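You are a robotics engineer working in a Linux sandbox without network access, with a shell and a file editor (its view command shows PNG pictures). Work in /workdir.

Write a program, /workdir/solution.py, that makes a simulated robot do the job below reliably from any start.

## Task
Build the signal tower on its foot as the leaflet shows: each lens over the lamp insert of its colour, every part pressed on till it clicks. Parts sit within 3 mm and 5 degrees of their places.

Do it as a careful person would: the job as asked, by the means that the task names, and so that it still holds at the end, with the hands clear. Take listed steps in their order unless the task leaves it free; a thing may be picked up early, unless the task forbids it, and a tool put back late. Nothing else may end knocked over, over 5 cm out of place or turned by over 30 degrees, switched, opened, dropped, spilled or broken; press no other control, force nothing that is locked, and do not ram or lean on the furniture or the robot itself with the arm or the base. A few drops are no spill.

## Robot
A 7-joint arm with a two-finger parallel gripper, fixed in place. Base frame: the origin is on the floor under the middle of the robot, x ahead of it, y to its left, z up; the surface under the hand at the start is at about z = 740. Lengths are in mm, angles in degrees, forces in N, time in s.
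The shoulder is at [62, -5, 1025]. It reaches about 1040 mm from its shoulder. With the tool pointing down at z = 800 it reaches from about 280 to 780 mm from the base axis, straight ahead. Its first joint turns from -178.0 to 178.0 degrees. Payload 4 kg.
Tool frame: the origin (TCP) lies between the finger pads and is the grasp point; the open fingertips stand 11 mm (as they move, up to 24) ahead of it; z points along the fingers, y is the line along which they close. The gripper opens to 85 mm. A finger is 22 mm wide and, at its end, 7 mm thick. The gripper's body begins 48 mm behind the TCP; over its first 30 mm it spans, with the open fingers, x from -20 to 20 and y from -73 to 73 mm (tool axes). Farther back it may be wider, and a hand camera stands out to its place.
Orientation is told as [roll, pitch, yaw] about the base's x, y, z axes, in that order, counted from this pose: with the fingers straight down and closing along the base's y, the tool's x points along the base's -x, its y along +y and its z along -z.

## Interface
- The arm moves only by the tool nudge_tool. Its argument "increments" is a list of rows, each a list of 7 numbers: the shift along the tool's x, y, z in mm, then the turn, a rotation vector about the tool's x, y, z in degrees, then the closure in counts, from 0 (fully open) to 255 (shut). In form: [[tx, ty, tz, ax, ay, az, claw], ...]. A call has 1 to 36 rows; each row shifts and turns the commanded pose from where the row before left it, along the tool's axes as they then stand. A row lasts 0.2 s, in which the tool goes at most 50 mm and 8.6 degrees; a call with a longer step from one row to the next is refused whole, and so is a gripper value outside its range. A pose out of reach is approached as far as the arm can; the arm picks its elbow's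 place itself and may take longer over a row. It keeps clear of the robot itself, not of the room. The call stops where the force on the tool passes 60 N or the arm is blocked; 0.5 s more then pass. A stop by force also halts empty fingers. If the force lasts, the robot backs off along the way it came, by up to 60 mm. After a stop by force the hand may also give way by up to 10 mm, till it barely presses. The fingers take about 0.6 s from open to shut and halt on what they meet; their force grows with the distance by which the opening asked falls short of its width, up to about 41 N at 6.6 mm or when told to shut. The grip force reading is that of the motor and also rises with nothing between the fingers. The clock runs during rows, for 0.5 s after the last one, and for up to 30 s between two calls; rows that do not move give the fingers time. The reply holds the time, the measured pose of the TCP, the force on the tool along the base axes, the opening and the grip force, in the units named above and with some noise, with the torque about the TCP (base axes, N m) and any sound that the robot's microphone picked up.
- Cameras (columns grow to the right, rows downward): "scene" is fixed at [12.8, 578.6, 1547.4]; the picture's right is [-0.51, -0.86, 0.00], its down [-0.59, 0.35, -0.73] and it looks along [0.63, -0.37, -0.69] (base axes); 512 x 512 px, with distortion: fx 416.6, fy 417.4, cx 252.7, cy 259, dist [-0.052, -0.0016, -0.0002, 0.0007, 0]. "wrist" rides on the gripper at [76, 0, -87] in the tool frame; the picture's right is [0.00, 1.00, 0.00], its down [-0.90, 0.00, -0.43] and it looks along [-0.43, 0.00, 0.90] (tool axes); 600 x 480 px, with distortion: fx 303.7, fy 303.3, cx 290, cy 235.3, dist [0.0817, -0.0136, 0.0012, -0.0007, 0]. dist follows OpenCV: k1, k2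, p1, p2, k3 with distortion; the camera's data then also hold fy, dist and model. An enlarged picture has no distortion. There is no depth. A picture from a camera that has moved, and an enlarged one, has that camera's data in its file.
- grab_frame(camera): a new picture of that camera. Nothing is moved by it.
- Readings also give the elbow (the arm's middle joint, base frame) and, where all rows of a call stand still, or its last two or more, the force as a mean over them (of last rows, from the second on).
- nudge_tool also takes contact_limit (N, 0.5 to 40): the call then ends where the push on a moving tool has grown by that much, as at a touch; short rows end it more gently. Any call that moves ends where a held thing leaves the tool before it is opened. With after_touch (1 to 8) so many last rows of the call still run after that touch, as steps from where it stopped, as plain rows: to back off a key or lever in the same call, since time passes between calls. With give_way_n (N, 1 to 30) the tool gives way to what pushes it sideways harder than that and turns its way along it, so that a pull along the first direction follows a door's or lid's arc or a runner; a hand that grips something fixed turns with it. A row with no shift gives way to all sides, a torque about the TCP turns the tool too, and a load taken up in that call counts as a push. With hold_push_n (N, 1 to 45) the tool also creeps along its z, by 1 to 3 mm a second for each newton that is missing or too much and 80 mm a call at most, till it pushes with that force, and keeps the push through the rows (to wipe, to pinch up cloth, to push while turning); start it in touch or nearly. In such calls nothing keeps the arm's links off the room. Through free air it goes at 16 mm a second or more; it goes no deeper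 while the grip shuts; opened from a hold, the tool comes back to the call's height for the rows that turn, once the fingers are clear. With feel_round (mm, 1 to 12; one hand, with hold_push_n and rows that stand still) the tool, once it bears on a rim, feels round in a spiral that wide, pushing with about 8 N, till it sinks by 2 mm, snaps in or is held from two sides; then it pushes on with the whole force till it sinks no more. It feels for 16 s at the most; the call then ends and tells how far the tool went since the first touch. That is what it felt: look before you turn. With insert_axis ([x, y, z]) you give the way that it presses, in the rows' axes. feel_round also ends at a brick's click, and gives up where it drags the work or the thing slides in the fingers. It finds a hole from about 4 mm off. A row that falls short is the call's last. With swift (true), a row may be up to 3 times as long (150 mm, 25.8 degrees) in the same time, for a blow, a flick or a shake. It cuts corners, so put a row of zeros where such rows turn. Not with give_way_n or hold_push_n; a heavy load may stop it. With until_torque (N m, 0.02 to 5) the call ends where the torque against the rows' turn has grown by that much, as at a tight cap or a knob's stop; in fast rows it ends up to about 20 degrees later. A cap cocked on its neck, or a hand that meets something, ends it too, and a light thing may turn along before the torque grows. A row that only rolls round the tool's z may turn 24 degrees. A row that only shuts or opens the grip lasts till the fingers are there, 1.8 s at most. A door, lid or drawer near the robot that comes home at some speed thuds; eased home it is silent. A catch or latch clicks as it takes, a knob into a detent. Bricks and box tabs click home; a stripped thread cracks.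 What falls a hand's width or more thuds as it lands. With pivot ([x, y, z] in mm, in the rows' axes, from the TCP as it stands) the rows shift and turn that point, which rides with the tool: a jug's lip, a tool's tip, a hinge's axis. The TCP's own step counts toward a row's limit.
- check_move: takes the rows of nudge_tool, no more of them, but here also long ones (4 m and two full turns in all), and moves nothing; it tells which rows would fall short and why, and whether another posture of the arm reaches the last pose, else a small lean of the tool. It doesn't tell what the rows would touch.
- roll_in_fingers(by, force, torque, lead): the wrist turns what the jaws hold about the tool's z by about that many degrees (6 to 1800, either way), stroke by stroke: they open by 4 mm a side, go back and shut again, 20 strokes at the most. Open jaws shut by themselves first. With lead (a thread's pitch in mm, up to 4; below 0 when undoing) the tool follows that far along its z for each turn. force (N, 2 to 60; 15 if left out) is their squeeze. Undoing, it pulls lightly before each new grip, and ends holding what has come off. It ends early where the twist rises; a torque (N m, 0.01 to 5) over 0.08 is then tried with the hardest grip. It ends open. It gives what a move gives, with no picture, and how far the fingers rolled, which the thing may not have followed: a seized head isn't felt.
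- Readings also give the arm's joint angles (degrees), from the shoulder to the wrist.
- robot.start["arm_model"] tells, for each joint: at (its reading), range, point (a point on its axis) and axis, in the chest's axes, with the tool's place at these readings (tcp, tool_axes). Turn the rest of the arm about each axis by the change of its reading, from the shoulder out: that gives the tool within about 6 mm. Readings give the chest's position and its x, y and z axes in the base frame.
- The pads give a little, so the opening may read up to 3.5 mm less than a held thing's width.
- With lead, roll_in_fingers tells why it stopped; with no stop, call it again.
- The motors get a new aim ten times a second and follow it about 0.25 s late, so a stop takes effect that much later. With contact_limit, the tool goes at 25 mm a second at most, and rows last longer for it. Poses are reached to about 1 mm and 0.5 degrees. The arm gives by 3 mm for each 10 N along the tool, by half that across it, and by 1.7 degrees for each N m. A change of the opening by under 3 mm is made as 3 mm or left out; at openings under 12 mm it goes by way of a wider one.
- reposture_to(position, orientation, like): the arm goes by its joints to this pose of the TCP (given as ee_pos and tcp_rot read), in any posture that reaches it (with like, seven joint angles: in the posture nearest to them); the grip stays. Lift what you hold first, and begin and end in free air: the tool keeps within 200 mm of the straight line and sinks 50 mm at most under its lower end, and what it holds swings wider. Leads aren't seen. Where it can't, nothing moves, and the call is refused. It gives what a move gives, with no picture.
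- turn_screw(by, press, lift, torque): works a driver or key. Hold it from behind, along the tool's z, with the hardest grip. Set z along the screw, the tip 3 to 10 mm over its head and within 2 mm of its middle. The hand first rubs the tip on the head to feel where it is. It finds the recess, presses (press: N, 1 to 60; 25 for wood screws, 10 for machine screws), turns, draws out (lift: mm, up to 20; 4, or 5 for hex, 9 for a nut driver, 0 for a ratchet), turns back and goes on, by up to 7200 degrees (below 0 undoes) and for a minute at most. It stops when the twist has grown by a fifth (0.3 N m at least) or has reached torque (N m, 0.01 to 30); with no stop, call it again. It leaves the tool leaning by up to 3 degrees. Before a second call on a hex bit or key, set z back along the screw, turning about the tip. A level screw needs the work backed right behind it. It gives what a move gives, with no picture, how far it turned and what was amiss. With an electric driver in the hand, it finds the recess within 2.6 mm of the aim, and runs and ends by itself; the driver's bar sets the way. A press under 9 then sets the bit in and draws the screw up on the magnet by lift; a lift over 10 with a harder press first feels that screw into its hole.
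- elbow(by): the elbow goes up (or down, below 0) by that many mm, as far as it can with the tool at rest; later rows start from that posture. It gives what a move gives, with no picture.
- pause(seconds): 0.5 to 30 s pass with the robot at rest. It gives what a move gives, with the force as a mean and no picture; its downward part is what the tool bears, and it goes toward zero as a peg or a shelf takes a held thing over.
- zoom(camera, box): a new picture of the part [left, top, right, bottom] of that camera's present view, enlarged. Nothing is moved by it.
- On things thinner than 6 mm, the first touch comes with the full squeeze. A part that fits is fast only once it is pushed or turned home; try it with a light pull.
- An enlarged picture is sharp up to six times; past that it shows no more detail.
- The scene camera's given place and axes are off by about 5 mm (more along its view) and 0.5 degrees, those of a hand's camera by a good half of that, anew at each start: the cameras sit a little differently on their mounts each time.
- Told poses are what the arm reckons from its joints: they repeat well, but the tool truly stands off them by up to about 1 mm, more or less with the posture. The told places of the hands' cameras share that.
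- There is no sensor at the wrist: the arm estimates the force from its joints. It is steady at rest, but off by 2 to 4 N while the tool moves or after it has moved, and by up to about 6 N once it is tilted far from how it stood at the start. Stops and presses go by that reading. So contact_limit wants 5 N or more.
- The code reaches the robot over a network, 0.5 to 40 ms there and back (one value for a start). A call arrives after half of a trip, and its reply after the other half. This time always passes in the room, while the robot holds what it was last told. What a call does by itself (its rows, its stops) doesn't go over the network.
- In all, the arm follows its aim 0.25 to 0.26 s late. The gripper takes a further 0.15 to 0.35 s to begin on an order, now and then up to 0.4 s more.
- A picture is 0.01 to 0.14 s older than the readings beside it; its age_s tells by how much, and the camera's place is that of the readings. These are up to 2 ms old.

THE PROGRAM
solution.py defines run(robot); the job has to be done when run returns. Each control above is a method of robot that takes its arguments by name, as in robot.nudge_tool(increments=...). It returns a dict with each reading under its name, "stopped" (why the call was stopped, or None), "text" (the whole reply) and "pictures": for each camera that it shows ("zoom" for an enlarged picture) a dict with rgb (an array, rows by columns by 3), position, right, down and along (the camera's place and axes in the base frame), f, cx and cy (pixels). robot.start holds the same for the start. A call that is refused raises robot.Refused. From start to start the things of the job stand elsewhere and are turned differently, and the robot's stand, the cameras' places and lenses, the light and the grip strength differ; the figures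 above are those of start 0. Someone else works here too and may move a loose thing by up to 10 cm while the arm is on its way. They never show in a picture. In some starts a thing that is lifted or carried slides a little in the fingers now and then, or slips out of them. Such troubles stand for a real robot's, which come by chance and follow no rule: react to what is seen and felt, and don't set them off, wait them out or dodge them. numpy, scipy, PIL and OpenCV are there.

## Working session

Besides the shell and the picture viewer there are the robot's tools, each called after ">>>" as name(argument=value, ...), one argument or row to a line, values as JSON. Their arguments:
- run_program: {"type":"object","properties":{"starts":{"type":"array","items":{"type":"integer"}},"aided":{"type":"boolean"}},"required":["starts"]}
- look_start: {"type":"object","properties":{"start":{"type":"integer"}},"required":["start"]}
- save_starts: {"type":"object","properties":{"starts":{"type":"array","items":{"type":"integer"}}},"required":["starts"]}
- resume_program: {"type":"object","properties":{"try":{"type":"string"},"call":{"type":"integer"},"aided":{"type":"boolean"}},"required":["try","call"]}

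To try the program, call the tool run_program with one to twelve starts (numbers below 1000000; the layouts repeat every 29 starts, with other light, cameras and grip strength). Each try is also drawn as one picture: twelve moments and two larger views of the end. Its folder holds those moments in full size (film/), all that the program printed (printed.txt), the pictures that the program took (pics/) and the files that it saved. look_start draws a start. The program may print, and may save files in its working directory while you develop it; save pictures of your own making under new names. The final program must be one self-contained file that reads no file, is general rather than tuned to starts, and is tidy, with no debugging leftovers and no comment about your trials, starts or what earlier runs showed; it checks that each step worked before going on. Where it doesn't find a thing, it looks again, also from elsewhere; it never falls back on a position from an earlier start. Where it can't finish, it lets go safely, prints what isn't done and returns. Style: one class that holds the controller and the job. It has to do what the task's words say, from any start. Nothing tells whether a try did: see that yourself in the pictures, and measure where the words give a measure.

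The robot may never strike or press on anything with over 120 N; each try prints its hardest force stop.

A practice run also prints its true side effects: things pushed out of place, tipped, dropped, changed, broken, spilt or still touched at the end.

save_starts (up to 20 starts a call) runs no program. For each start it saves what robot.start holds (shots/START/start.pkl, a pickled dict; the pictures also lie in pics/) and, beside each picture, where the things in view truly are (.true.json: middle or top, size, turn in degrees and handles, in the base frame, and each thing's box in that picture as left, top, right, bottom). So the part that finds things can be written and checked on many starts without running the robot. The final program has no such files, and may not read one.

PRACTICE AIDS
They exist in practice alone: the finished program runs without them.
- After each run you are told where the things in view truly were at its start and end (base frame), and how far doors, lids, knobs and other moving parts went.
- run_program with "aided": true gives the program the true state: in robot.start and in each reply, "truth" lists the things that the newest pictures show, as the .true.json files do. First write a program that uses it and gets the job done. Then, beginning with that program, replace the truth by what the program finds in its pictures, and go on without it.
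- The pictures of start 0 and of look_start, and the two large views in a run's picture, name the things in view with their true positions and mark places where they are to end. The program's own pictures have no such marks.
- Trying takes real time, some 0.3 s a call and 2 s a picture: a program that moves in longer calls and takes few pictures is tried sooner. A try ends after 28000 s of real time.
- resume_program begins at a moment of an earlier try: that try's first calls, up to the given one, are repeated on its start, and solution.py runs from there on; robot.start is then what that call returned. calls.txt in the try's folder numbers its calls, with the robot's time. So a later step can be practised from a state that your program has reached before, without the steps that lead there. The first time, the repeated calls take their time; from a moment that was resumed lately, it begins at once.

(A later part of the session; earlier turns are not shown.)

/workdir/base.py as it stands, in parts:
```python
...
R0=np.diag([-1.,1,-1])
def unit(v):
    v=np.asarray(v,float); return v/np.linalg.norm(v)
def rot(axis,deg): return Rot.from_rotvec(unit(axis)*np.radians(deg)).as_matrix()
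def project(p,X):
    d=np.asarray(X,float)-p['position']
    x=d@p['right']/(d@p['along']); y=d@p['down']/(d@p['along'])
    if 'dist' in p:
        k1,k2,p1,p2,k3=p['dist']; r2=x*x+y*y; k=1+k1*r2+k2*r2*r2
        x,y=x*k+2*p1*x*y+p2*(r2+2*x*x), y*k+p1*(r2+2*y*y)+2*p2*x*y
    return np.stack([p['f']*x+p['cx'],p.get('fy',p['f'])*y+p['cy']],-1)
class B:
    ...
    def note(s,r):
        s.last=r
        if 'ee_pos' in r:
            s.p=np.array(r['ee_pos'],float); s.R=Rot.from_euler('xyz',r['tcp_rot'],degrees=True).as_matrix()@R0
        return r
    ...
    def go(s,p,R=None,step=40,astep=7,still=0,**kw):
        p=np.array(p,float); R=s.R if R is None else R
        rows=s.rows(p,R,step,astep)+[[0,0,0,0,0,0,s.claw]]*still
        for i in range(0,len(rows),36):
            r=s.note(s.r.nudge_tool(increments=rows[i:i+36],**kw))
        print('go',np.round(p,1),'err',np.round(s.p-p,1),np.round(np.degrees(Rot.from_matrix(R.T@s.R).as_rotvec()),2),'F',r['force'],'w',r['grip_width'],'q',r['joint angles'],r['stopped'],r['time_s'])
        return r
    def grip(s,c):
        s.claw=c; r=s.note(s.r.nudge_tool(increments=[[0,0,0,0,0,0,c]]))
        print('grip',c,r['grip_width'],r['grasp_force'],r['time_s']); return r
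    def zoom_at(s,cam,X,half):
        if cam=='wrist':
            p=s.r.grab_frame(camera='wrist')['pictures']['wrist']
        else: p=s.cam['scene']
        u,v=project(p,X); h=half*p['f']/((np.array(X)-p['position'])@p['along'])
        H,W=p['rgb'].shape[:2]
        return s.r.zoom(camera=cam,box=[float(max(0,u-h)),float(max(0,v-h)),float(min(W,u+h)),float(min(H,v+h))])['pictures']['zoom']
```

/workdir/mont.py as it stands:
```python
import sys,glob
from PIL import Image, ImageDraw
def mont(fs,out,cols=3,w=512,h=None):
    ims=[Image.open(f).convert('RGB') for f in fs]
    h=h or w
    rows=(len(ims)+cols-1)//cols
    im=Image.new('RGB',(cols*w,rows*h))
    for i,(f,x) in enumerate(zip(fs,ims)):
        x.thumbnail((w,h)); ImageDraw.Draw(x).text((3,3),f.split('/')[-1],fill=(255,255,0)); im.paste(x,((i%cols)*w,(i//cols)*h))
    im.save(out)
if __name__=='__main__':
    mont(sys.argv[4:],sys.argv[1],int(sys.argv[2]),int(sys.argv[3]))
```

```bash
cd /workdir; cat > kin.py <<'EOF'
L1,L2,L3=420.8,314.4,309.5
SH=np.array([60,0,1025.])
LIM=np.array([[-175,175],[-126,126],[-175,175],[2,145],[-175,175],[-117,117],[-175,175.]])
def Ry(a): c,s=np.cos(a),np.sin(a); return np.array([[c,0,s],[0,1,0],[-s,0,c]])
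def Rz(a): c,s=np.cos(a),np.sin(a); return np.array([[c,-s,0],[s,c,0],[0,0,1]])
def fk(q):
    q=np.radians(q)
    A=Rz(q[0])@Ry(q[1]); E=SH+A[:,2]*L1
    A=A@Rz(-q[2])@Ry(q[3]); W=E+A[:,2]*L2
    A=A@Rz(-q[4])@Ry(q[5])@Rz(-q[6])@np.diag([-1,-1,1])
    return W+A[:,2]*L3,A
def wrap(a): return (a+180)%360-180
def ik(p,R,q3=0,flip=False):
    W=p-L3*R[:,2]-SH; d=np.linalg.norm(W)
    c=(d*d-L1*L1-L2*L2)/(2*L1*L2)
    if abs(c)>1: return None
    q4=np.arccos(c); q3=np.radians(q3)
    w=np.array([L2*np.sin(q4)*np.cos(q3),-L2*np.sin(q4)*np.sin(q3),L1+L2*c])
    x=np.sqrt(W[0]**2+W[1]**2-w[1]**2)
    q1=np.arctan2(W[1],W[0])-np.arctan2(w[1],x); q2=np.arctan2(x,W[2])-np.arctan2(w[0],w[2])
    M=(Rz(q1)@Ry(q2)@Rz(-q3)@Ry(q4)).T@R@np.diag([-1,-1,1])
    q6=np.arccos(M[2,2]); q5=-np.arctan2(M[1,2],M[0,2]); q7=-np.arctan2(M[2,1],-M[2,0])
    if flip: q5,q6,q7=q5+np.pi,-q6,q7+np.pi
    return wrap(np.degrees([q1,q2,q3,q4,q5,q6,q7]))
def frame(z,x):
    z=unit(z); x=unit(np.array(x,float)-z*(z@x)); return np.c_[x,np.cross(z,x),z]
def rpy(R): return [float(a) for a in Rot.from_matrix(R@R0).as_euler('xyz',degrees=True)]
def jmove(b,p,R,q):
    q0=np.array(b.last['joint angles']); n=int(np.ceil(np.abs(q-q0).max()/4))+2
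    p0,Ra=fk(q0); p1,Rb=fk(q)
    e0,e1=b.p-p0,p-p1; r0=Rot.from_matrix(Ra.T@b.R).as_rotvec(); r1=Rot.from_matrix(Rb.T@R).as_rotvec()
    while True:
        P=[];
        for t in np.linspace(0,1,n+1):
            a,A=fk(q0+t*(q-q0)); P.append((a+e0+t*(e1-e0),A@Rot.from_rotvec(r0+t*(r1-r0)).as_matrix()))
        rows=[[*map(float,A.T@(c-a)),*map(float,np.degrees(Rot.from_matrix(A.T@C).as_rotvec())),b.claw] for (a,A),(c,C) in zip(P,P[1:])]
        r=np.array(rows)
        if np.linalg.norm(r[:,:3],axis=1).max()<45 and np.linalg.norm(r[:,3:6],axis=1).max()<8: break
        n+=2
    for i in range(0,len(rows),36):
        r=b.note(b.r.nudge_tool(increments=rows[i:i+36]))
    print('jmove',n,np.round(p),'err',np.round(b.p-p,1),np.round(np.degrees(Rot.from_matrix(R.T@b.R).as_rotvec()),2),'want',np.round(q),'got',r['joint angles'],r['stopped'],r['time_s'],r['force'])
def repo(b,p,R,q):
    r=b.note(b.r.reposture_to(position=[float(x) for x in p],orientation=rpy(R),like=[float(x) for x in q]))
    print('repo',np.round(p),'err',np.round(b.p-p,1),np.round(np.degrees(Rot.from_matrix(R.T@b.R).as_rotvec()),2),'want',np.round(q),'got',r['joint angles'],r['stopped'],r['time_s'],r['force'])
def okq(q): return q is not None and (q>LIM[:,0]+3).all() and (q<LIM[:,1]-3).all()
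def bestik(p,R):
    c=[q for q in (ik(p,R,0,False),ik(p,R,0,True)) if okq(q)]
    return min(c,key=lambda q:abs(q[4])+abs(q[6])*.5) if c else None
def lookpose(X,dist,az,el):
    # camera at distance, azimuth, elevation from X; camera on top
    d=np.array([np.cos(np.radians(az))*np.cos(np.radians(el)),np.sin(np.radians(az))*np.cos(np.radians(el)),np.sin(np.radians(el))])
    h=np.array([np.cos(np.radians(az)),np.sin(np.radians(az)),0])
    up=np.array([0,0,1.])*np.cos(np.radians(el))-h*np.sin(np.radians(el))
    C=frame(-d,up)
    R=C@Ry(np.radians(25.5))
    return np.array(X)+dist*d-R@[76,0,-87],R
EOF
cat > t1.py <<'EOF'
def run(robot):
    b=B(robot)
    t0=time.time()
    F=np.array([602,-50,790.])
    for i,(X,dist,az,el) in enumerate([(F,200,180,90),(F,200,90,70),(F,200,270,70),(F,200,180,40),(F,220,240,15),(F,200,0,80)]):
        p,R=lookpose(X,dist,az,el); q=bestik(p,R)
        if q is None: print('no ik',i); continue
        jmove(b,p,R,q)
        b.zoom_at('wrist',X,70)
        print(time.time()-t0)
    p,R=np.array([500,0,1000.]),frame([0,0,-1],[1,0,0]); repo(b,p,R,bestik(p,R))
    p,R=np.array([600,0,950.]),frame([1,0,-.3],[0,0,1]); jmove(b,p,R,bestik(p,R))
    p,R=np.array([500,0,1000.]),frame([0,0,-1],[1,0,0]); jmove(b,p,R,bestik(p,R))
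    p,R=np.array([600,0,950.]),frame([0,1,-1],[0,0,-1]); jmove(b,p,R,bestik(p,R))
    p,R=np.array([600,0,950.]),frame([0,-1,-1],[0,0,-1]); jmove(b,p,R,bestik(p,R))
    p,R=np.array([500,0,1000.]),frame([0,0,-1],[1,0,0]); repo(b,p,R,bestik(p,R))
    p,R=np.array([500,200,1000.]),frame([0,0,-1],[1,0,0]); repo(b,p,R,bestik(p,R))
    print(time.time()-t0)
EOF
cat base.py kin.py t1.py > solution.py
python3 -c "
import pickle,numpy as np
exec(open('base.py').read());exec(open('kin.py').read())
st=pickle.load(open('shots/2/start.pkl','rb'));p=st['pictures']['scene']
print(project(p,[[602,-50,790],[602,-50,740],[620,-50,790]]))
q=np.array([10,30,20,80,-40,60,33.]);print(ik(*fk(q),20))
print(fk(st['joint angles']),st['ee_pos'])
"
```

```text
[[295.98563062 259.69188249]
 [294.49317462 276.44456267]
 [304.84928004 259.21543842]]
[ 10.  30.  20.  80. -40.  60.  33.]
(array([ 332.14218492, -263.50083978, 1094.36604702]), array([[-9.99999908e-01,  2.86956790e-04,  3.17368360e-04],
       [ 2.86996067e-04,  9.99999951e-01,  1.23721927e-04],
       [-3.17332842e-04,  1.23812999e-04, -9.99999942e-01]])) [333.4, -262.8, 1093.6]
```

>>> run_program(
  starts=[2],
)

```text
start 2: the program crashed; ended at 40 s after 16 calls; force stops 1, the hardest at 65 N; side effects: none; picture: runs/005_start2/film.png
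truly, at the start (base frame, mm): blue lamp insert middle [518.0, -123.0, 750.0], turned -31.0 degrees; blue tower lens middle [585.0, 275.0, 765.0], turned -80.0 degrees; green lamp insert middle [561.0, 178.0, 750.0], turned 45.0 degrees; green tower lens middle [726.0, -47.0, 765.0], turned -137.0 degrees; orange lamp insert middle [638.0, -358.0, 750.0], turned -107.0 degrees; orange tower lens middle [488.0, 50.0, 765.0], turned 87.0 degrees; red lamp insert middle [504.0, -367.0, 750.0], turned -63.0 degrees; red tower lens middle [605.0, 104.0, 765.0], turned 88.0 degrees; black tower buzzer middle [428.0, -290.0, 758.0], turned -100.0 degrees; grey tower cap middle [484.0, -54.0, 749.0], turned 74.0 degrees; insert holder middle [560.0, -290.0, 748.0], turned -90.0 degrees
truly, at the end (base frame, mm): blue lamp insert middle [518.0, -123.0, 750.0], turned -31.0 degrees; blue tower lens middle [585.0, 275.0, 765.0], turned -80.0 degrees; green lamp insert middle [561.0, 178.0, 750.0], turned 45.0 degrees; green tower lens middle [726.0, -47.0, 765.0], turned -137.0 degrees; orange lamp insert middle [638.0, -358.0, 750.0], turned -107.0 degrees; orange tower lens middle [488.0, 50.0, 765.0], turned 87.0 degrees; red lamp insert middle [504.0, -367.0, 750.0], turned -63.0 degrees; red tower lens middle [605.0, 104.0, 765.0], turned 88.0 degrees; black tower buzzer middle [428.0, -290.0, 758.0], turned -100.0 degrees; grey tower cap middle [484.0, -54.0, 749.0], turned 74.0 degrees; insert holder middle [560.0, -290.0, 748.0], turned -90.0 degrees
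jmove 41 [571. -50. 879.] err [-0.4  1.1  0.3] [-0.1 -0.1 -0. ] want [ -8.  26.   0. 115. -14.  14.  20.] got [-24.9, 28.3, -23.7, 114.6, 32.4, 15.9, -23.3] None 9.4 [2.0, 0.2, -0.3]
9.13348388671875
jmove 30 [602.  10. 863.] err [ 0.1 -0.1  0.4] [ 0.44 -0.2  -0.14] want [  23.   54.    0.   74.   42.   78. -132.] got [33.6, 54.6, 20.8, 74.8, 27.3, 70.7, -121.9] None 16.0 [0.7, 1.8, 0.9]
15.471082210540771
jmove 66 [ 602. -110.  863.] err [-0.6 -0.7 -0.2] [-0.18 -0.2   0.28] want [-31.  60.   0.  61. -38.  88. 132.] got [-53.3, 73.8, -63.1, 59.5, 15.7, 81.2, 100.1] None 30.3 [0.9, 1.4, -0.3]
26.182674646377563
no ik 3
jmove 50 [ 545. -148.  788.] err [ 23.   44.5 173.7] [  5.47 -35.41  43.69] want [ -51.   90.    0.   70.  106. -107.  -20.] got [-67.0, 73.1, -64.3, 71.1, -8.9, 77.2, 57.6] None 36.3 [1.0, 2.1, 0.9]
32.06370782852173
no ik 5
repo [ 500.    0. 1000.] err [0.1 0.1 0.3] [-0.1  0.  -0.2] want [ 0. 20.  0. 90.  0. 69.  0.] got [-0.4, 20.2, -0.4, 90.2, 0.3, 69.5, 0.1] None 40.3 [1.2, 1.2, 0.1]
Traceback (most recent call last):
  File "solution.py", line 114, in run
    p,R=np.array([600,0,950.]),frame([1,0,-.3],[0,0,1]); jmove(b,p,R,bestik(p,R))
                                                         ~~~~~^^^^^^^^^^^^^^^^^^^
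  File "solution.py", line 74, in jmove
    q0=np.array(b.last['joint angles']); n=int(np.ceil(np.abs(q-q0).max()/4))+2
                                                              ~^~~
TypeError: unsupported operand type(s) for -: 'NoneType' and 'float'
```

View /workdir/runs/005_start2/film.png

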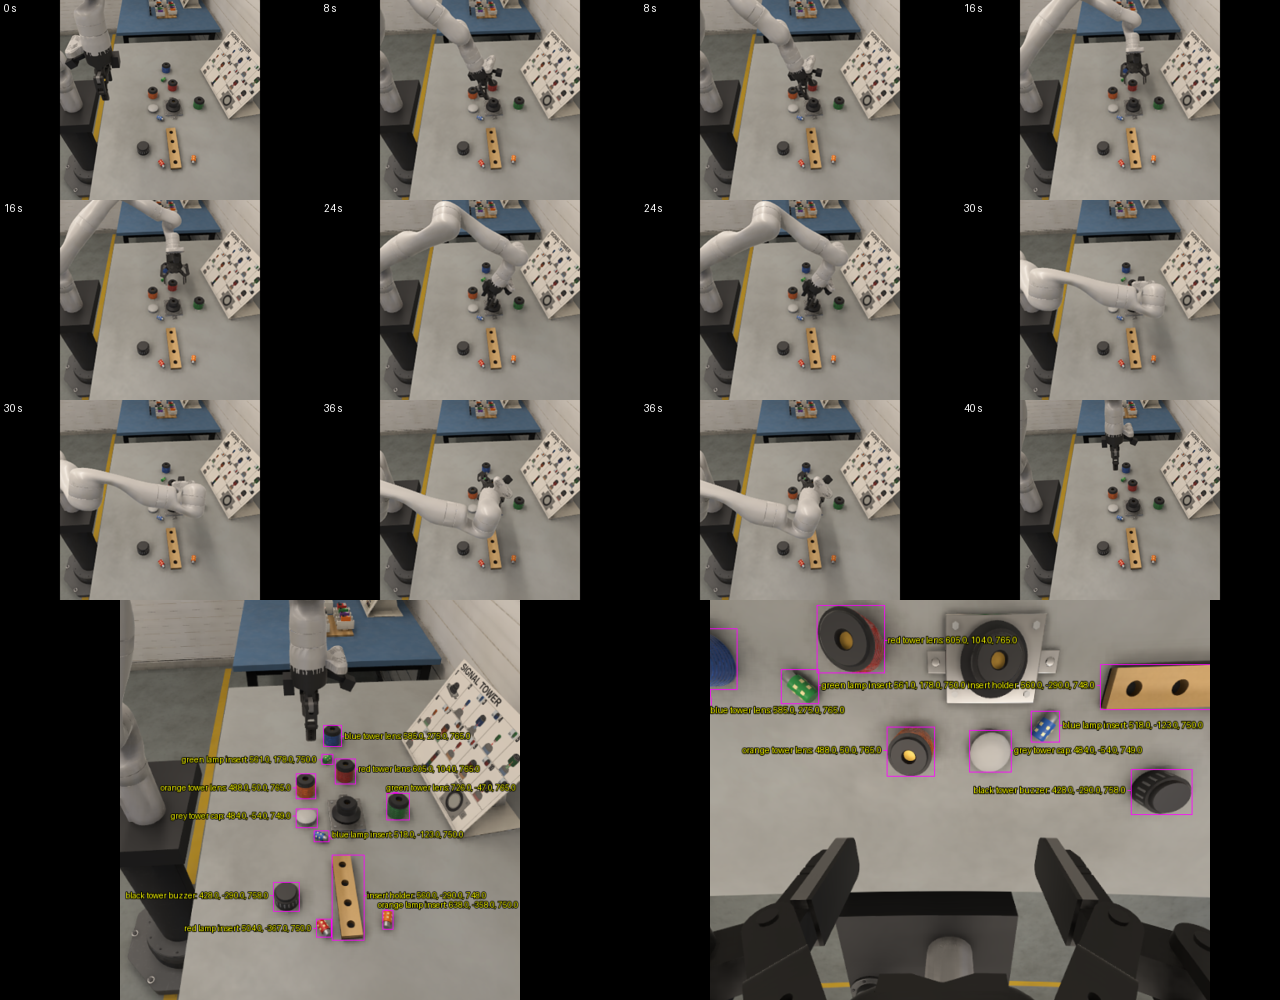

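```bash
cd /workdir; cat runs/005_start2/calls.txt; python3 mont.py tmp/a.png 2 600 runs/005_start2/pics/*zoom.png
```

```text
1 7.7 s nudge_tool
2 9.4 s nudge_tool
3 9.5 s grab_frame
4 9.5 s zoom
5 16.0 s nudge_tool
6 16.0 s grab_frame
7 16.0 s zoom
8 23.8 s nudge_tool
9 30.3 s nudge_tool
10 30.3 s grab_frame
11 30.3 s zoom
12 32.9 s nudge_tool
13 36.3 s nudge_tool
14 36.3 s grab_frame
15 36.4 s zoom
16 40.3 s reposture_to
```

View /workdir/tmp/a.png

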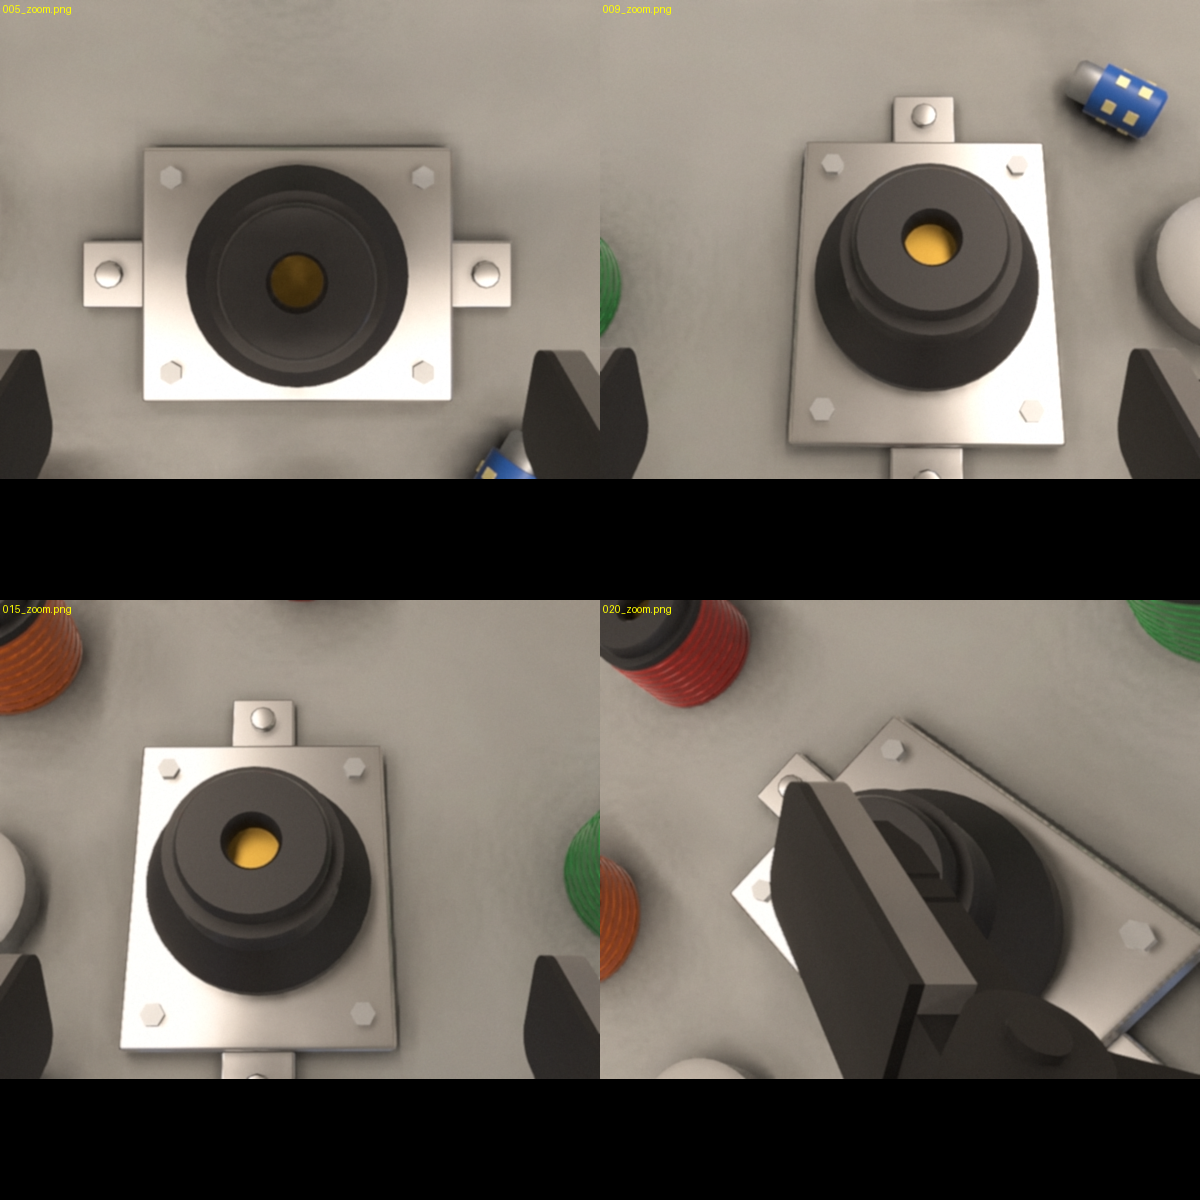

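```bash
cd /workdir; cat > t1.py <<'EOF'
def run(robot):
    b=B(robot)
    T={t['name']:t for t in robot.start['truth']}
    print(robot.start['truth'][0])
    cam=robot.start['pictures']['scene']
    D=frame([0,0,-1],[1,0,0])
    X=cam['position']+cam['along']*620
    print(X)
    for name,xy,z,yaw in [('orange lens',(488,50),782,0),('buzzer',(428,-290),778,0),('cap',(484,-54),764,90)]:
        R=rot([0,0,1],yaw)@D
        p=np.array([*xy,900.]); repo(b,p,R,bestik(p,R))
        b.zoom_at('wrist',[*xy,765],45)
        b.go([*xy,z],R); b.zoom_at('wrist',[*xy,765],45); b.grip(255)
        b.go(p,R); robot.grab_frame(camera='wrist'); b.zoom_at('wrist',b.p+[0,0,-15],45)
        for zt,xt in [([1,0,0],-cam['along']),(unit([1,0,0])*.7-cam['along']*.7,[0,0,1])]:
            R2=frame(zt,xt); q=bestik(X,R2)
            if q is None:
                R2=frame(zt,-np.array(xt)); q=bestik(X,R2)
            if q is None: print('no'); continue
            repo(b,X,R2,q); b.zoom_at('scene',X+R2[:,2]*15,55)
            if name=='orange lens': b.zoom_at('scene',X-R2[:,2]*80,150)
        if name=='orange lens':
            R2=frame([1,0,0],cam['down']*-1); repo(b,X,R2,bestik(X,R2)); b.zoom_at('scene',X-R2[:,2]*80,150)
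        repo(b,p,R,bestik(p,R)); b.go([*xy,z+1],R); b.grip(0); b.go(p,R)
EOF
cat base.py kin.py t1.py > solution.py
```

```text
(no output)
```

>>> run_program(
  starts=[2],
  aided=true,
)

```text
start 2: the program crashed; ended at 45 s after 32 calls; force stops 1, the hardest at 67 N; side effects: st buzzer is still touched; picture: runs/006_start2/film.png
truly, at the start (base frame, mm): blue lamp insert middle [518.0, -123.0, 750.0], turned -31.0 degrees; blue tower lens middle [585.0, 275.0, 765.0], turned -80.0 degrees; green lamp insert middle [561.0, 178.0, 750.0], turned 45.0 degrees; green tower lens middle [726.0, -47.0, 765.0], turned -137.0 degrees; orange lamp insert middle [638.0, -358.0, 750.0], turned -107.0 degrees; orange tower lens middle [488.0, 50.0, 765.0], turned 87.0 degrees; red lamp insert middle [504.0, -367.0, 750.0], turned -63.0 degrees; red tower lens middle [605.0, 104.0, 765.0], turned 88.0 degrees; black tower buzzer middle [428.0, -290.0, 758.0], turned -100.0 degrees; grey tower cap middle [484.0, -54.0, 749.0], turned 74.0 degrees; insert holder middle [560.0, -290.0, 748.0], turned -90.0 degrees
truly, at the end (base frame, mm): blue lamp insert middle [518.0, -123.0, 750.0], turned -31.0 degrees; blue tower lens middle [585.0, 275.0, 765.0], turned -80.0 degrees; green lamp insert middle [561.0, 178.0, 750.0], turned 45.0 degrees; green tower lens middle [726.0, -47.0, 765.0], turned -137.0 degrees; orange lamp insert middle [638.0, -358.0, 750.0], turned -107.0 degrees; orange tower lens middle [494.0, 52.0, 765.0], turned 86.0 degrees; red lamp insert middle [504.0, -367.0, 750.0], turned -63.0 degrees; red tower lens middle [605.0, 104.0, 765.0], turned 88.0 degrees; black tower buzzer middle [428.0, -290.0,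 881.0], turned -100.0 degrees; grey tower cap middle [484.0, -54.0, 749.0], turned 74.0 degrees; insert holder middle [560.0, -290.0, 748.0], turned -90.0 degrees
0.6, 0.7, -0.5] w 13.2 q [6.0, 30.7, -0.5, 106.0, -0.1, 43.5, -6.3] stopped in row 2: the held thing left the tool; the commanded pose is now the measured one 11.2
repo [ 495. -310. 1066.] err [-0.  -0.2  0.2] [-0.24  0.14 -0.09] want [-68.  36.   0. 128.  69. -84. -60.] got [-69.0, 35.5, -1.4, 128.0, 68.7, -83.0, -59.2] None 19.2 [0.5, 2.8, -0.2]
no
repo [ 495. -310. 1066.] err [-0.1 -0.3 -0. ] [ 0.09 -0.21  0.05] want [-68.  36.   0. 128.  69. -84.  30.] got [-68.2, 35.3, -0.1, 127.8, 69.0, -83.5, 29.8] None 24.5 [-0.8, 2.0, 0.2]
repo [488.  50. 900.] err [-0.2  0.2 -0.1] [ 0.  -0.1  0.1] want [  7.  26.   0. 102.   0.  52.  -7.] got [6.4, 25.9, -0.2, 102.2, 0.1, 52.0, -6.7] None 32.0 [-0.2, 0.8, -0.1]
go [488.  50. 783.] err [ 1.   0.1 31. ] [-0.   0.1  0. ] F [-0.2, 1.4, 5.7] w 0.0 q [6.4, 34.5, -0.1, 107.6, 0.2, 37.8, -6.6] stopped in row 3: the force on the tool passed its limit at 67 N (the readings are from after the stop); the commanded pose is now the measured one 33.5
grip 0 85.2 0.1 36.3
go [488.  50. 900.] err [ 0.2 -0.1  1.6] [-0.   0.3  0. ] F [1.2, 0.5, -0.8] w 85.2 q [6.3, 25.6, -0.2, 102.4, 0.1, 51.8, -6.6] None 37.4
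repo [ 428. -290.  900.] err [-0.5  0.1  0.2] [-0.   0.1  0.1] want [-38.  30.   0.  95.   0.  55.  38.] got [-37.5, 29.9, 1.4, 95.0, -1.0, 55.0, 39.3] None 40.4 [1.6, 0.2, 0.4]
go [ 428. -290.  778.] err [ 0.2  0.2 -0.7] [-0.   0.1  0. ] F [2.9, 2.1, -0.2] w 85.2 q [-37.7, 41.7, 1.1, 101.5, -1.3, 36.7, 39.6] None 41.9
grip 255 53.2 33.9 43.7
go [ 428. -290.  900.] err [ 0.2 -0.1  0.2] [-0.1 -0.3 -0. ] F [2.2, 1.7, -0.9] w 53.2 q [-37.2, 30.1, 1.5, 94.7, -0.6, 55.4, 38.9] None 45.0
Traceback (most recent call last):
  File "solution.py", line 122, in run
    repo(b,X,R2,q); b.zoom_at('scene',X+R2[:,2]*15,55)
    ~~~~^^^^^^^^^^
  File "solution.py", line 89, in repo
    r=b.note(b.r.reposture_to(position=[float(x) for x in p],orientation=rpy(R),like=[float(x) for x in q]))
             ~~~~~~~~~~~~~~~~^^^^^^^^^^^^^^^^^^^^^^^^^^^^^^^^^^^^^^^^^^^^^^^^^^^^^^^^^^^^^^^^^^^^^^^^^^^^^^
Refused: it found no way there; nothing moved
```

```bash
cd /workdir; head -c 1600 runs/006_start2/printed.txt; python3 mont.py tmp/a.png 4 400 runs/006_start2/pics/*zoom.png
```

```text
{'name': 'blue lamp insert', 'centre': [518.0, -123.0, 750.0], 'size': [20.0, 20.0, 35.0], 'yaw': -31.0, 'tilt': 90, 'foot_top_z': [740.0, 760.0]}
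[ 495.316 -309.818 1065.918]
repo [488.  50. 900.] err [0.4 0.6 0.2] [-0.3 -0.1 -0. ] want [  7.  26.   0. 102.   0.  52.  -7.] got [6.5, 26.0, -0.2, 102.0, 0.4, 52.1, -7.0] None 7.2 [2.4, 1.1, -0.6]
go [488.  50. 782.] err [ 6.9  4.8 13.1] [ 1.6   1.4  -0.22] F [4.8, 6.9, 25.9] w 84.8 q [4.8, 36.7, -1.7, 108.5, -0.9, 33.3, -5.2] None 8.3
grip 255 67.6 21.3 10.4
go [488.  50. 900.] err [ -1.5   0.3 -51.8] [ 0.3 -0.2  0. ] F [0.6, 0.7, -0.5] w 13.2 q [6.0, 30.7, -0.5, 106.0, -0.1, 43.5, -6.3] stopped in row 2: the held thing left the tool; the commanded pose is now the measured one 11.2
repo [ 495. -310. 1066.] err [-0.  -0.2  0.2] [-0.24  0.14 -0.09] want [-68.  36.   0. 128.  69. -84. -60.] got [-69.0, 35.5, -1.4, 128.0, 68.7, -83.0, -59.2] None 19.2 [0.5, 2.8, -0.2]
no
repo [ 495. -310. 1066.] err [-0.1 -0.3 -0. ] [ 0.09 -0.21  0.05] want [-68.  36.   0. 128.  69. -84.  30.] got [-68.2, 35.3, -0.1, 127.8, 69.0, -83.5, 29.8] None 24.5 [-0.8, 2.0, 0.2]
repo [488.  50. 900.] err [-0.2  0.2 -0.1] [ 0.  -0.1  0.1] want [  7.  26.   0. 102.   0.  52.  -7.] got [6.4, 25.9, -0.2, 102.2, 0.1, 52.0, -6.7] None 32.0 [-0.2, 0.8, -0.1]
go [488.  50. 783.] err [ 1.   0.1 31. ] [-0.   0.1  0. ] F [-0.2, 1.4, 5.7] w 0.0 q [6.4, 34.5, -0.1, 107.6, 0.2, 37.8, -6.6] stopped in row 3: the force on the tool passed its limit at 67 N (the readings are from after the stop); the commanded pose is now the measured one 33.5
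grip 0 85.2 0.1 36.3
go [488. 
```

View /workdir/tmp/a.png

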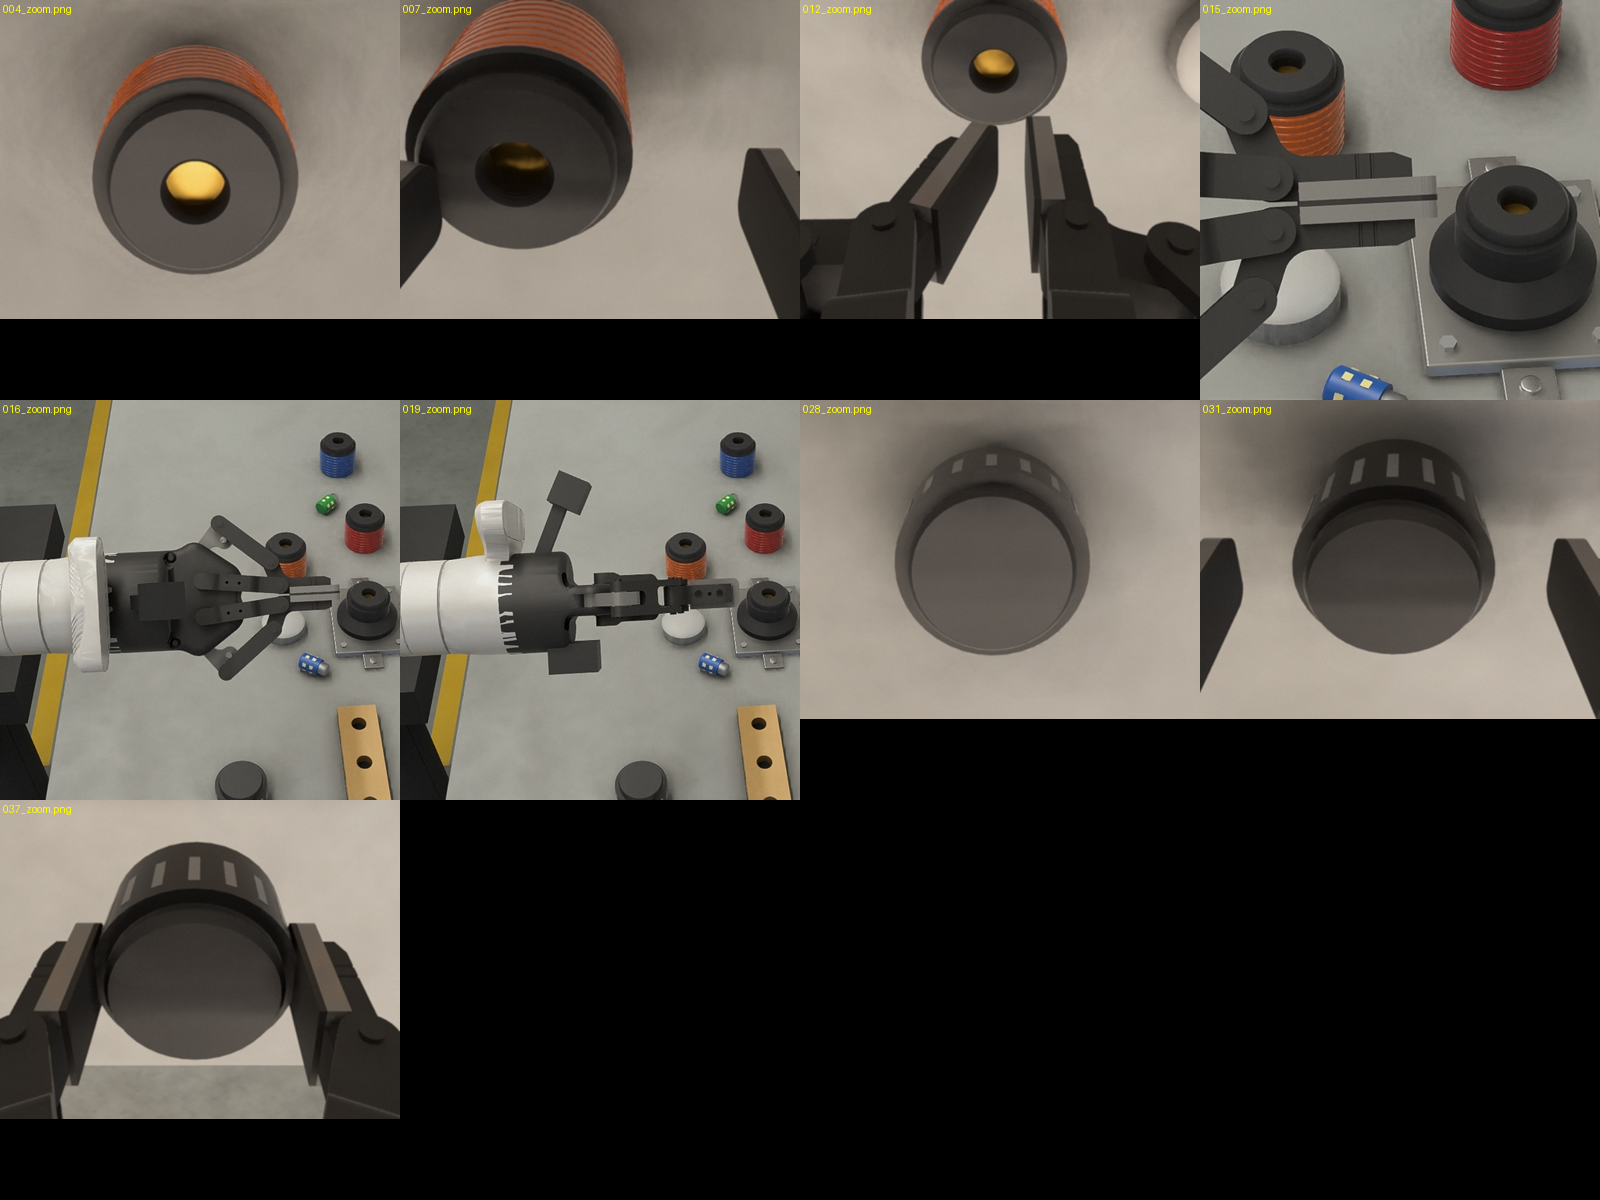

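```bash
cd /workdir; cat > ortho.py <<'EOF'
import json,numpy as np,cv2
exec(open('base.py').read());exec(open('kin.py').read())
def load(f):
    p=json.load(open(f.replace('.png','.json')))
    for k in ['position','right','down','along','dist']:
        if k in p: p[k]=np.array(p[k])
    p['rgb']=cv2.imread(f)[...,::-1].copy(); return p
def ortho(p,O,U,V,ur,vr,s,grid=10):
    us=np.arange(ur[0],ur[1],1/s);vs=np.arange(vr[0],vr[1],1/s)
    X=O+us[None,:,None]*U+vs[:,None,None]*V
    m=project(p,X).astype(np.float32)
    im=cv2.remap(p['rgb'],m[...,0],m[...,1],cv2.INTER_CUBIC)
    im=(255*(im/255.)**.6).astype(np.uint8)
    o=im.copy()
    for u in range(ur[0],ur[1],grid):
        x=int((u-ur[0])*s); cv2.line(o,(x,0),(x,o.shape[0]),(0,255,255) if u else (255,0,0),1)
    for v in range(vr[0],vr[1],grid):
        y=int((v-vr[0])*s); cv2.line(o,(0,y),(o.shape[1],y),(0,255,255) if v else (255,0,0),1)
    im=cv2.addWeighted(im,.7,o,.3,0)
    for u in range(ur[0],ur[1],2*grid): cv2.putText(im,str(u),(int((u-ur[0])*s),12),0,.4,(255,0,0))
    for v in range(vr[0],vr[1],2*grid): cv2.putText(im,str(v),(0,int((v-vr[0])*s)),0,.4,(255,0,0))
    return im[...,::-1]
EOF
python3 -c "
exec(open('ortho.py').read())
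X=np.array([ 495.316,-309.818,1065.918])
p=load('runs/006_start2/pics/019_zoom.png'); R=frame([1,0,0],-p['down'])
a=ortho(p,X,R[:,2],R[:,0],(-240,40),(-80,110),3.5)
p=load('runs/006_start2/pics/016_zoom.png'); R=frame([1,0,0],-p['along'])
b=ortho(p,X,R[:,2],R[:,1],(-240,40),(-80,80),3.5)
cv2.imwrite('tmp/a.png',np.vstack([a,b]))
"
```

```text
(no output)
```

View /workdir/tmp/a.png

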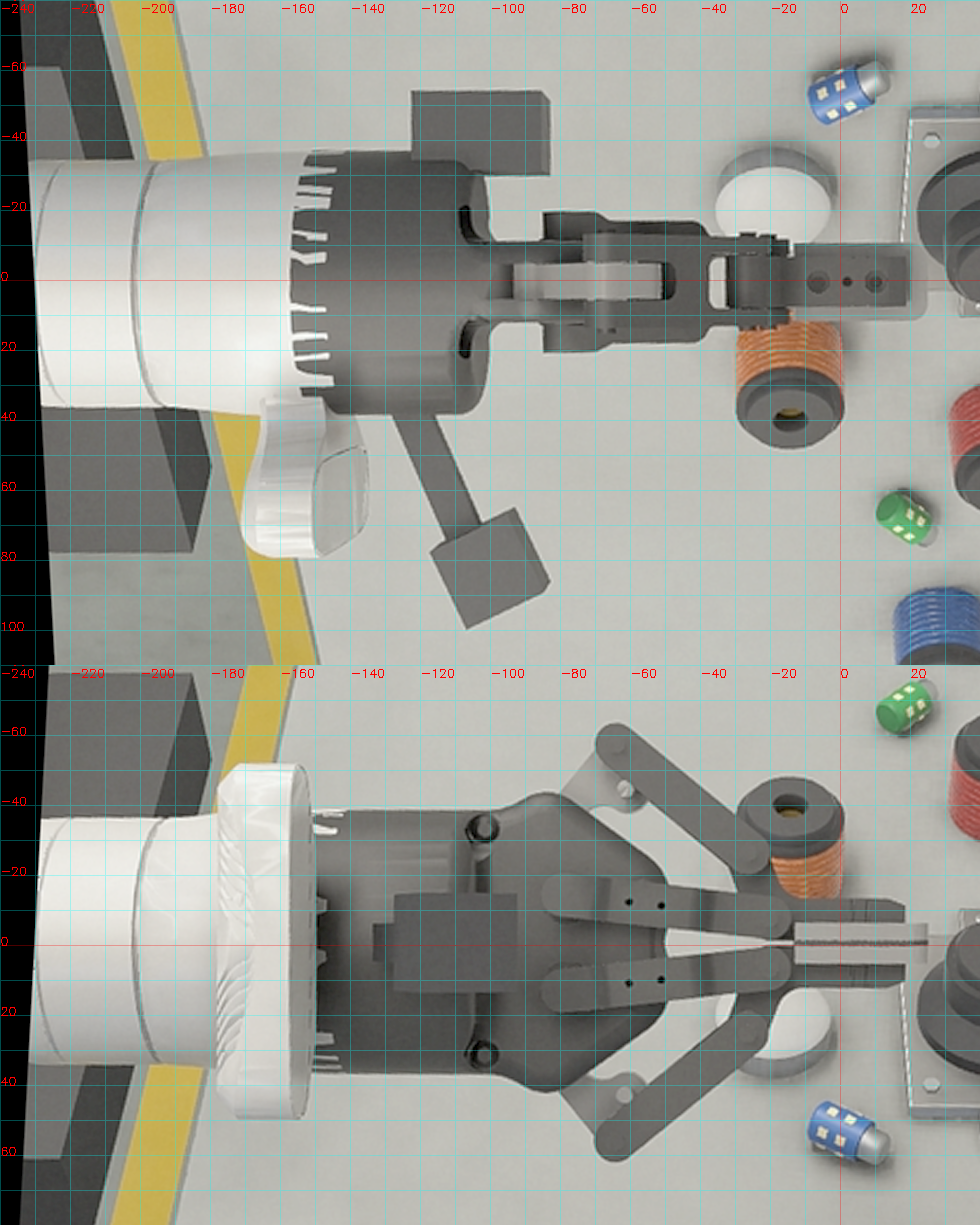

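```bash
cd /workdir; cat >> ortho.py <<'EOF'
def ray(p,uv):
    return unit(p['along']+p['right']*(uv[0]-p['cx'])/p['f']+p['down']*(uv[1]-p['cy'])/p.get('fy',p['f']))
def tri(obs):
    A=np.zeros((3,3));b=np.zeros(3)
    for p,uv in obs:
        d=ray(p,uv);M=np.eye(3)-np.outer(d,d);A+=M;b+=M@p['position']
    return np.linalg.solve(A,b)
def circ(c,a,r,n=120):
    a=unit(a);u=unit(np.cross(a,[.3,.5,.1]));v=np.cross(a,u);t=np.linspace(0,2*np.pi,n)
    return c+r*(np.cos(t)[:,None]*u+np.sin(t)[:,None]*v)
def over(p,c,a,prof,k=2,g=.6):
    im=cv2.resize((255*(p['rgb']/255.)**g).astype(np.uint8),None,fx=k,fy=k,interpolation=cv2.INTER_CUBIC)
    for s,r in prof:
        for u,v in (project(p,circ(np.array(c)+s*unit(a),a,r))+.5)*k-.5: cv2.circle(im,(int(round(u)),int(round(v))),1,(0,255,255),-1)
    return im[...,::-1]
EOF
python3 -c "
exec(open('ortho.py').read())
P=[load(f'runs/005_start2/pics/{n}_zoom.png') for n in ['005','009','015']]
X=tri(list(zip(P,[(297,283),(331.5,237),(251,240)])));print(X,[project(p,X) for p in P])
ims=[over(p,X,[0,0,1],[(0,9),(0,23),(-1,24),(-8,27),(-28,27),(-40,40),(-10,9)])[250:850,330:950] for p in P[:1]]+[over(p,X,[0,0,1],[(0,9),(0,23),(-1,24),(-8,27),(-28,27),(-40,40),(-10,9)])[250:850,230:950] for p in P[1:2]]
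cv2.imwrite('tmp/a.png',np.hstack(ims))
"
```

```text
[590.0774639  -50.05687667 791.15499929] [array([299.68378579, 280.95368801]), array([341.23835836, 238.01115509]), array([258.65751966, 238.39225378])]
```

View /workdir/tmp/a.png

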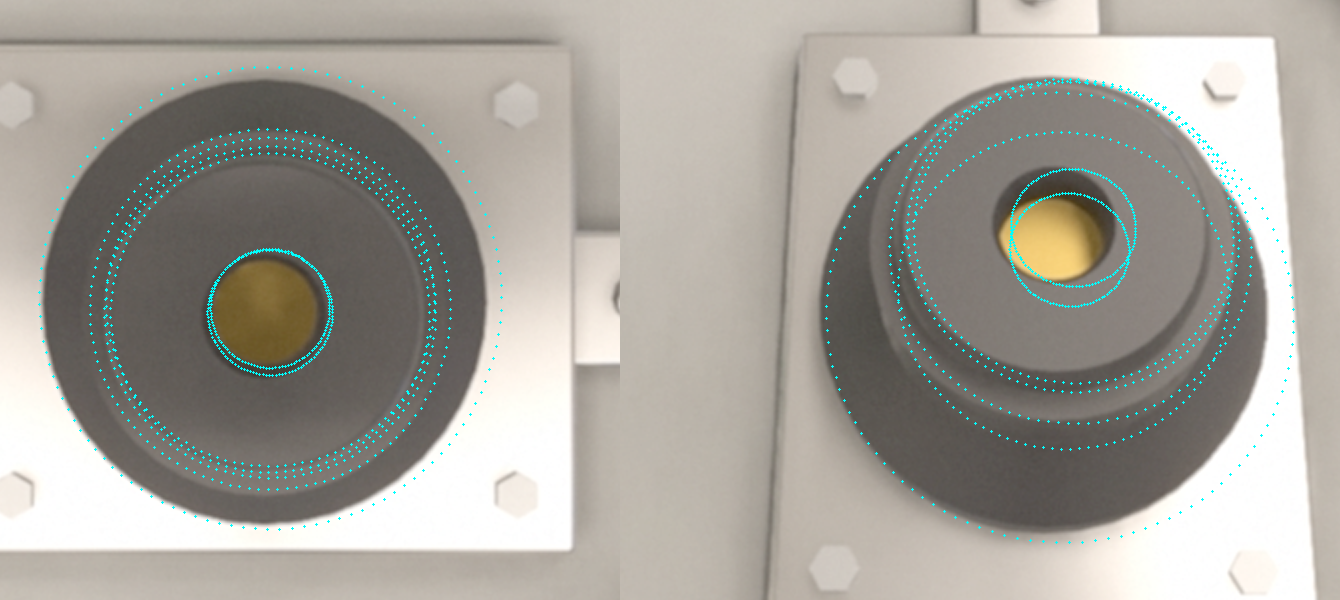

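```bash
cd /workdir; cat >> ortho.py <<'EOF'
def onplane(p,uv,z):
    d=ray(p,uv); return p['position']+d*(z-p['position'][2])/d[2]
EOF
python3 -c "
exec(open('ortho.py').read())
p=load('runs/005_start2/pics/009_zoom.png')
A=onplane(p,(472,78),750);Bq=onplane(p,(560,118),750);print(A,Bq,np.linalg.norm(A-Bq),np.degrees(np.arctan2(*(Bq-A)[1::-1])))
p=load('runs/003_start0/pics/011_zoom.png')
A=onplane(p,(338,208),750);Bq=onplane(p,(160,290),750);print(A,Bq,np.linalg.norm(A-Bq));a=unit(Bq-A);c=(A+Bq)/2
i1=over(p,c,a,[(17.5,9),(16.5,10),(-7.5,10),(-7.5,7.5),(-16,7.5),(-17.5,6)])[250:800,200:800]
p=load('runs/006_start2/pics/004_zoom.png');c=onplane(p,(293,288),790);print(c)
i2=over(p,c,[0,0,1],[(0,9),(0,21.5),(-1,22.5),(-8,22.5),(-8,26),(-9,27),(-15,27),(-50,27)],k=2)[100:900,250:950]
p=load('runs/006_start2/pics/028_zoom.png');c=onplane(p,(288,262),777);print(c)
i3=over(p,c,[0,0,1],[(0,21.5),(-1,22.5),(-8,22.5),(-8,26),(-9,27),(-37,27)],k=2)[100:900,250:950]
im=np.zeros((1350,1400,3),np.uint8);im[:800,:700]=i2;im[:800,700:]=i3;im[800:,:600]=i1
cv2.imwrite('tmp/a.png',im)
"
```

```text
[ 536.3002639  -130.01549604  750.        ] [ 504.75559249 -112.81412655  750.        ] 35.92984006223717 151.3962809313151
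[509.76001407  99.15156077 750.        ] [524.77100557  69.503399   750.        ] 33.2316620436568
[487.75918786  51.13314553 790.        ]
[ 427.65494097 -287.96260597  777.        ]
```

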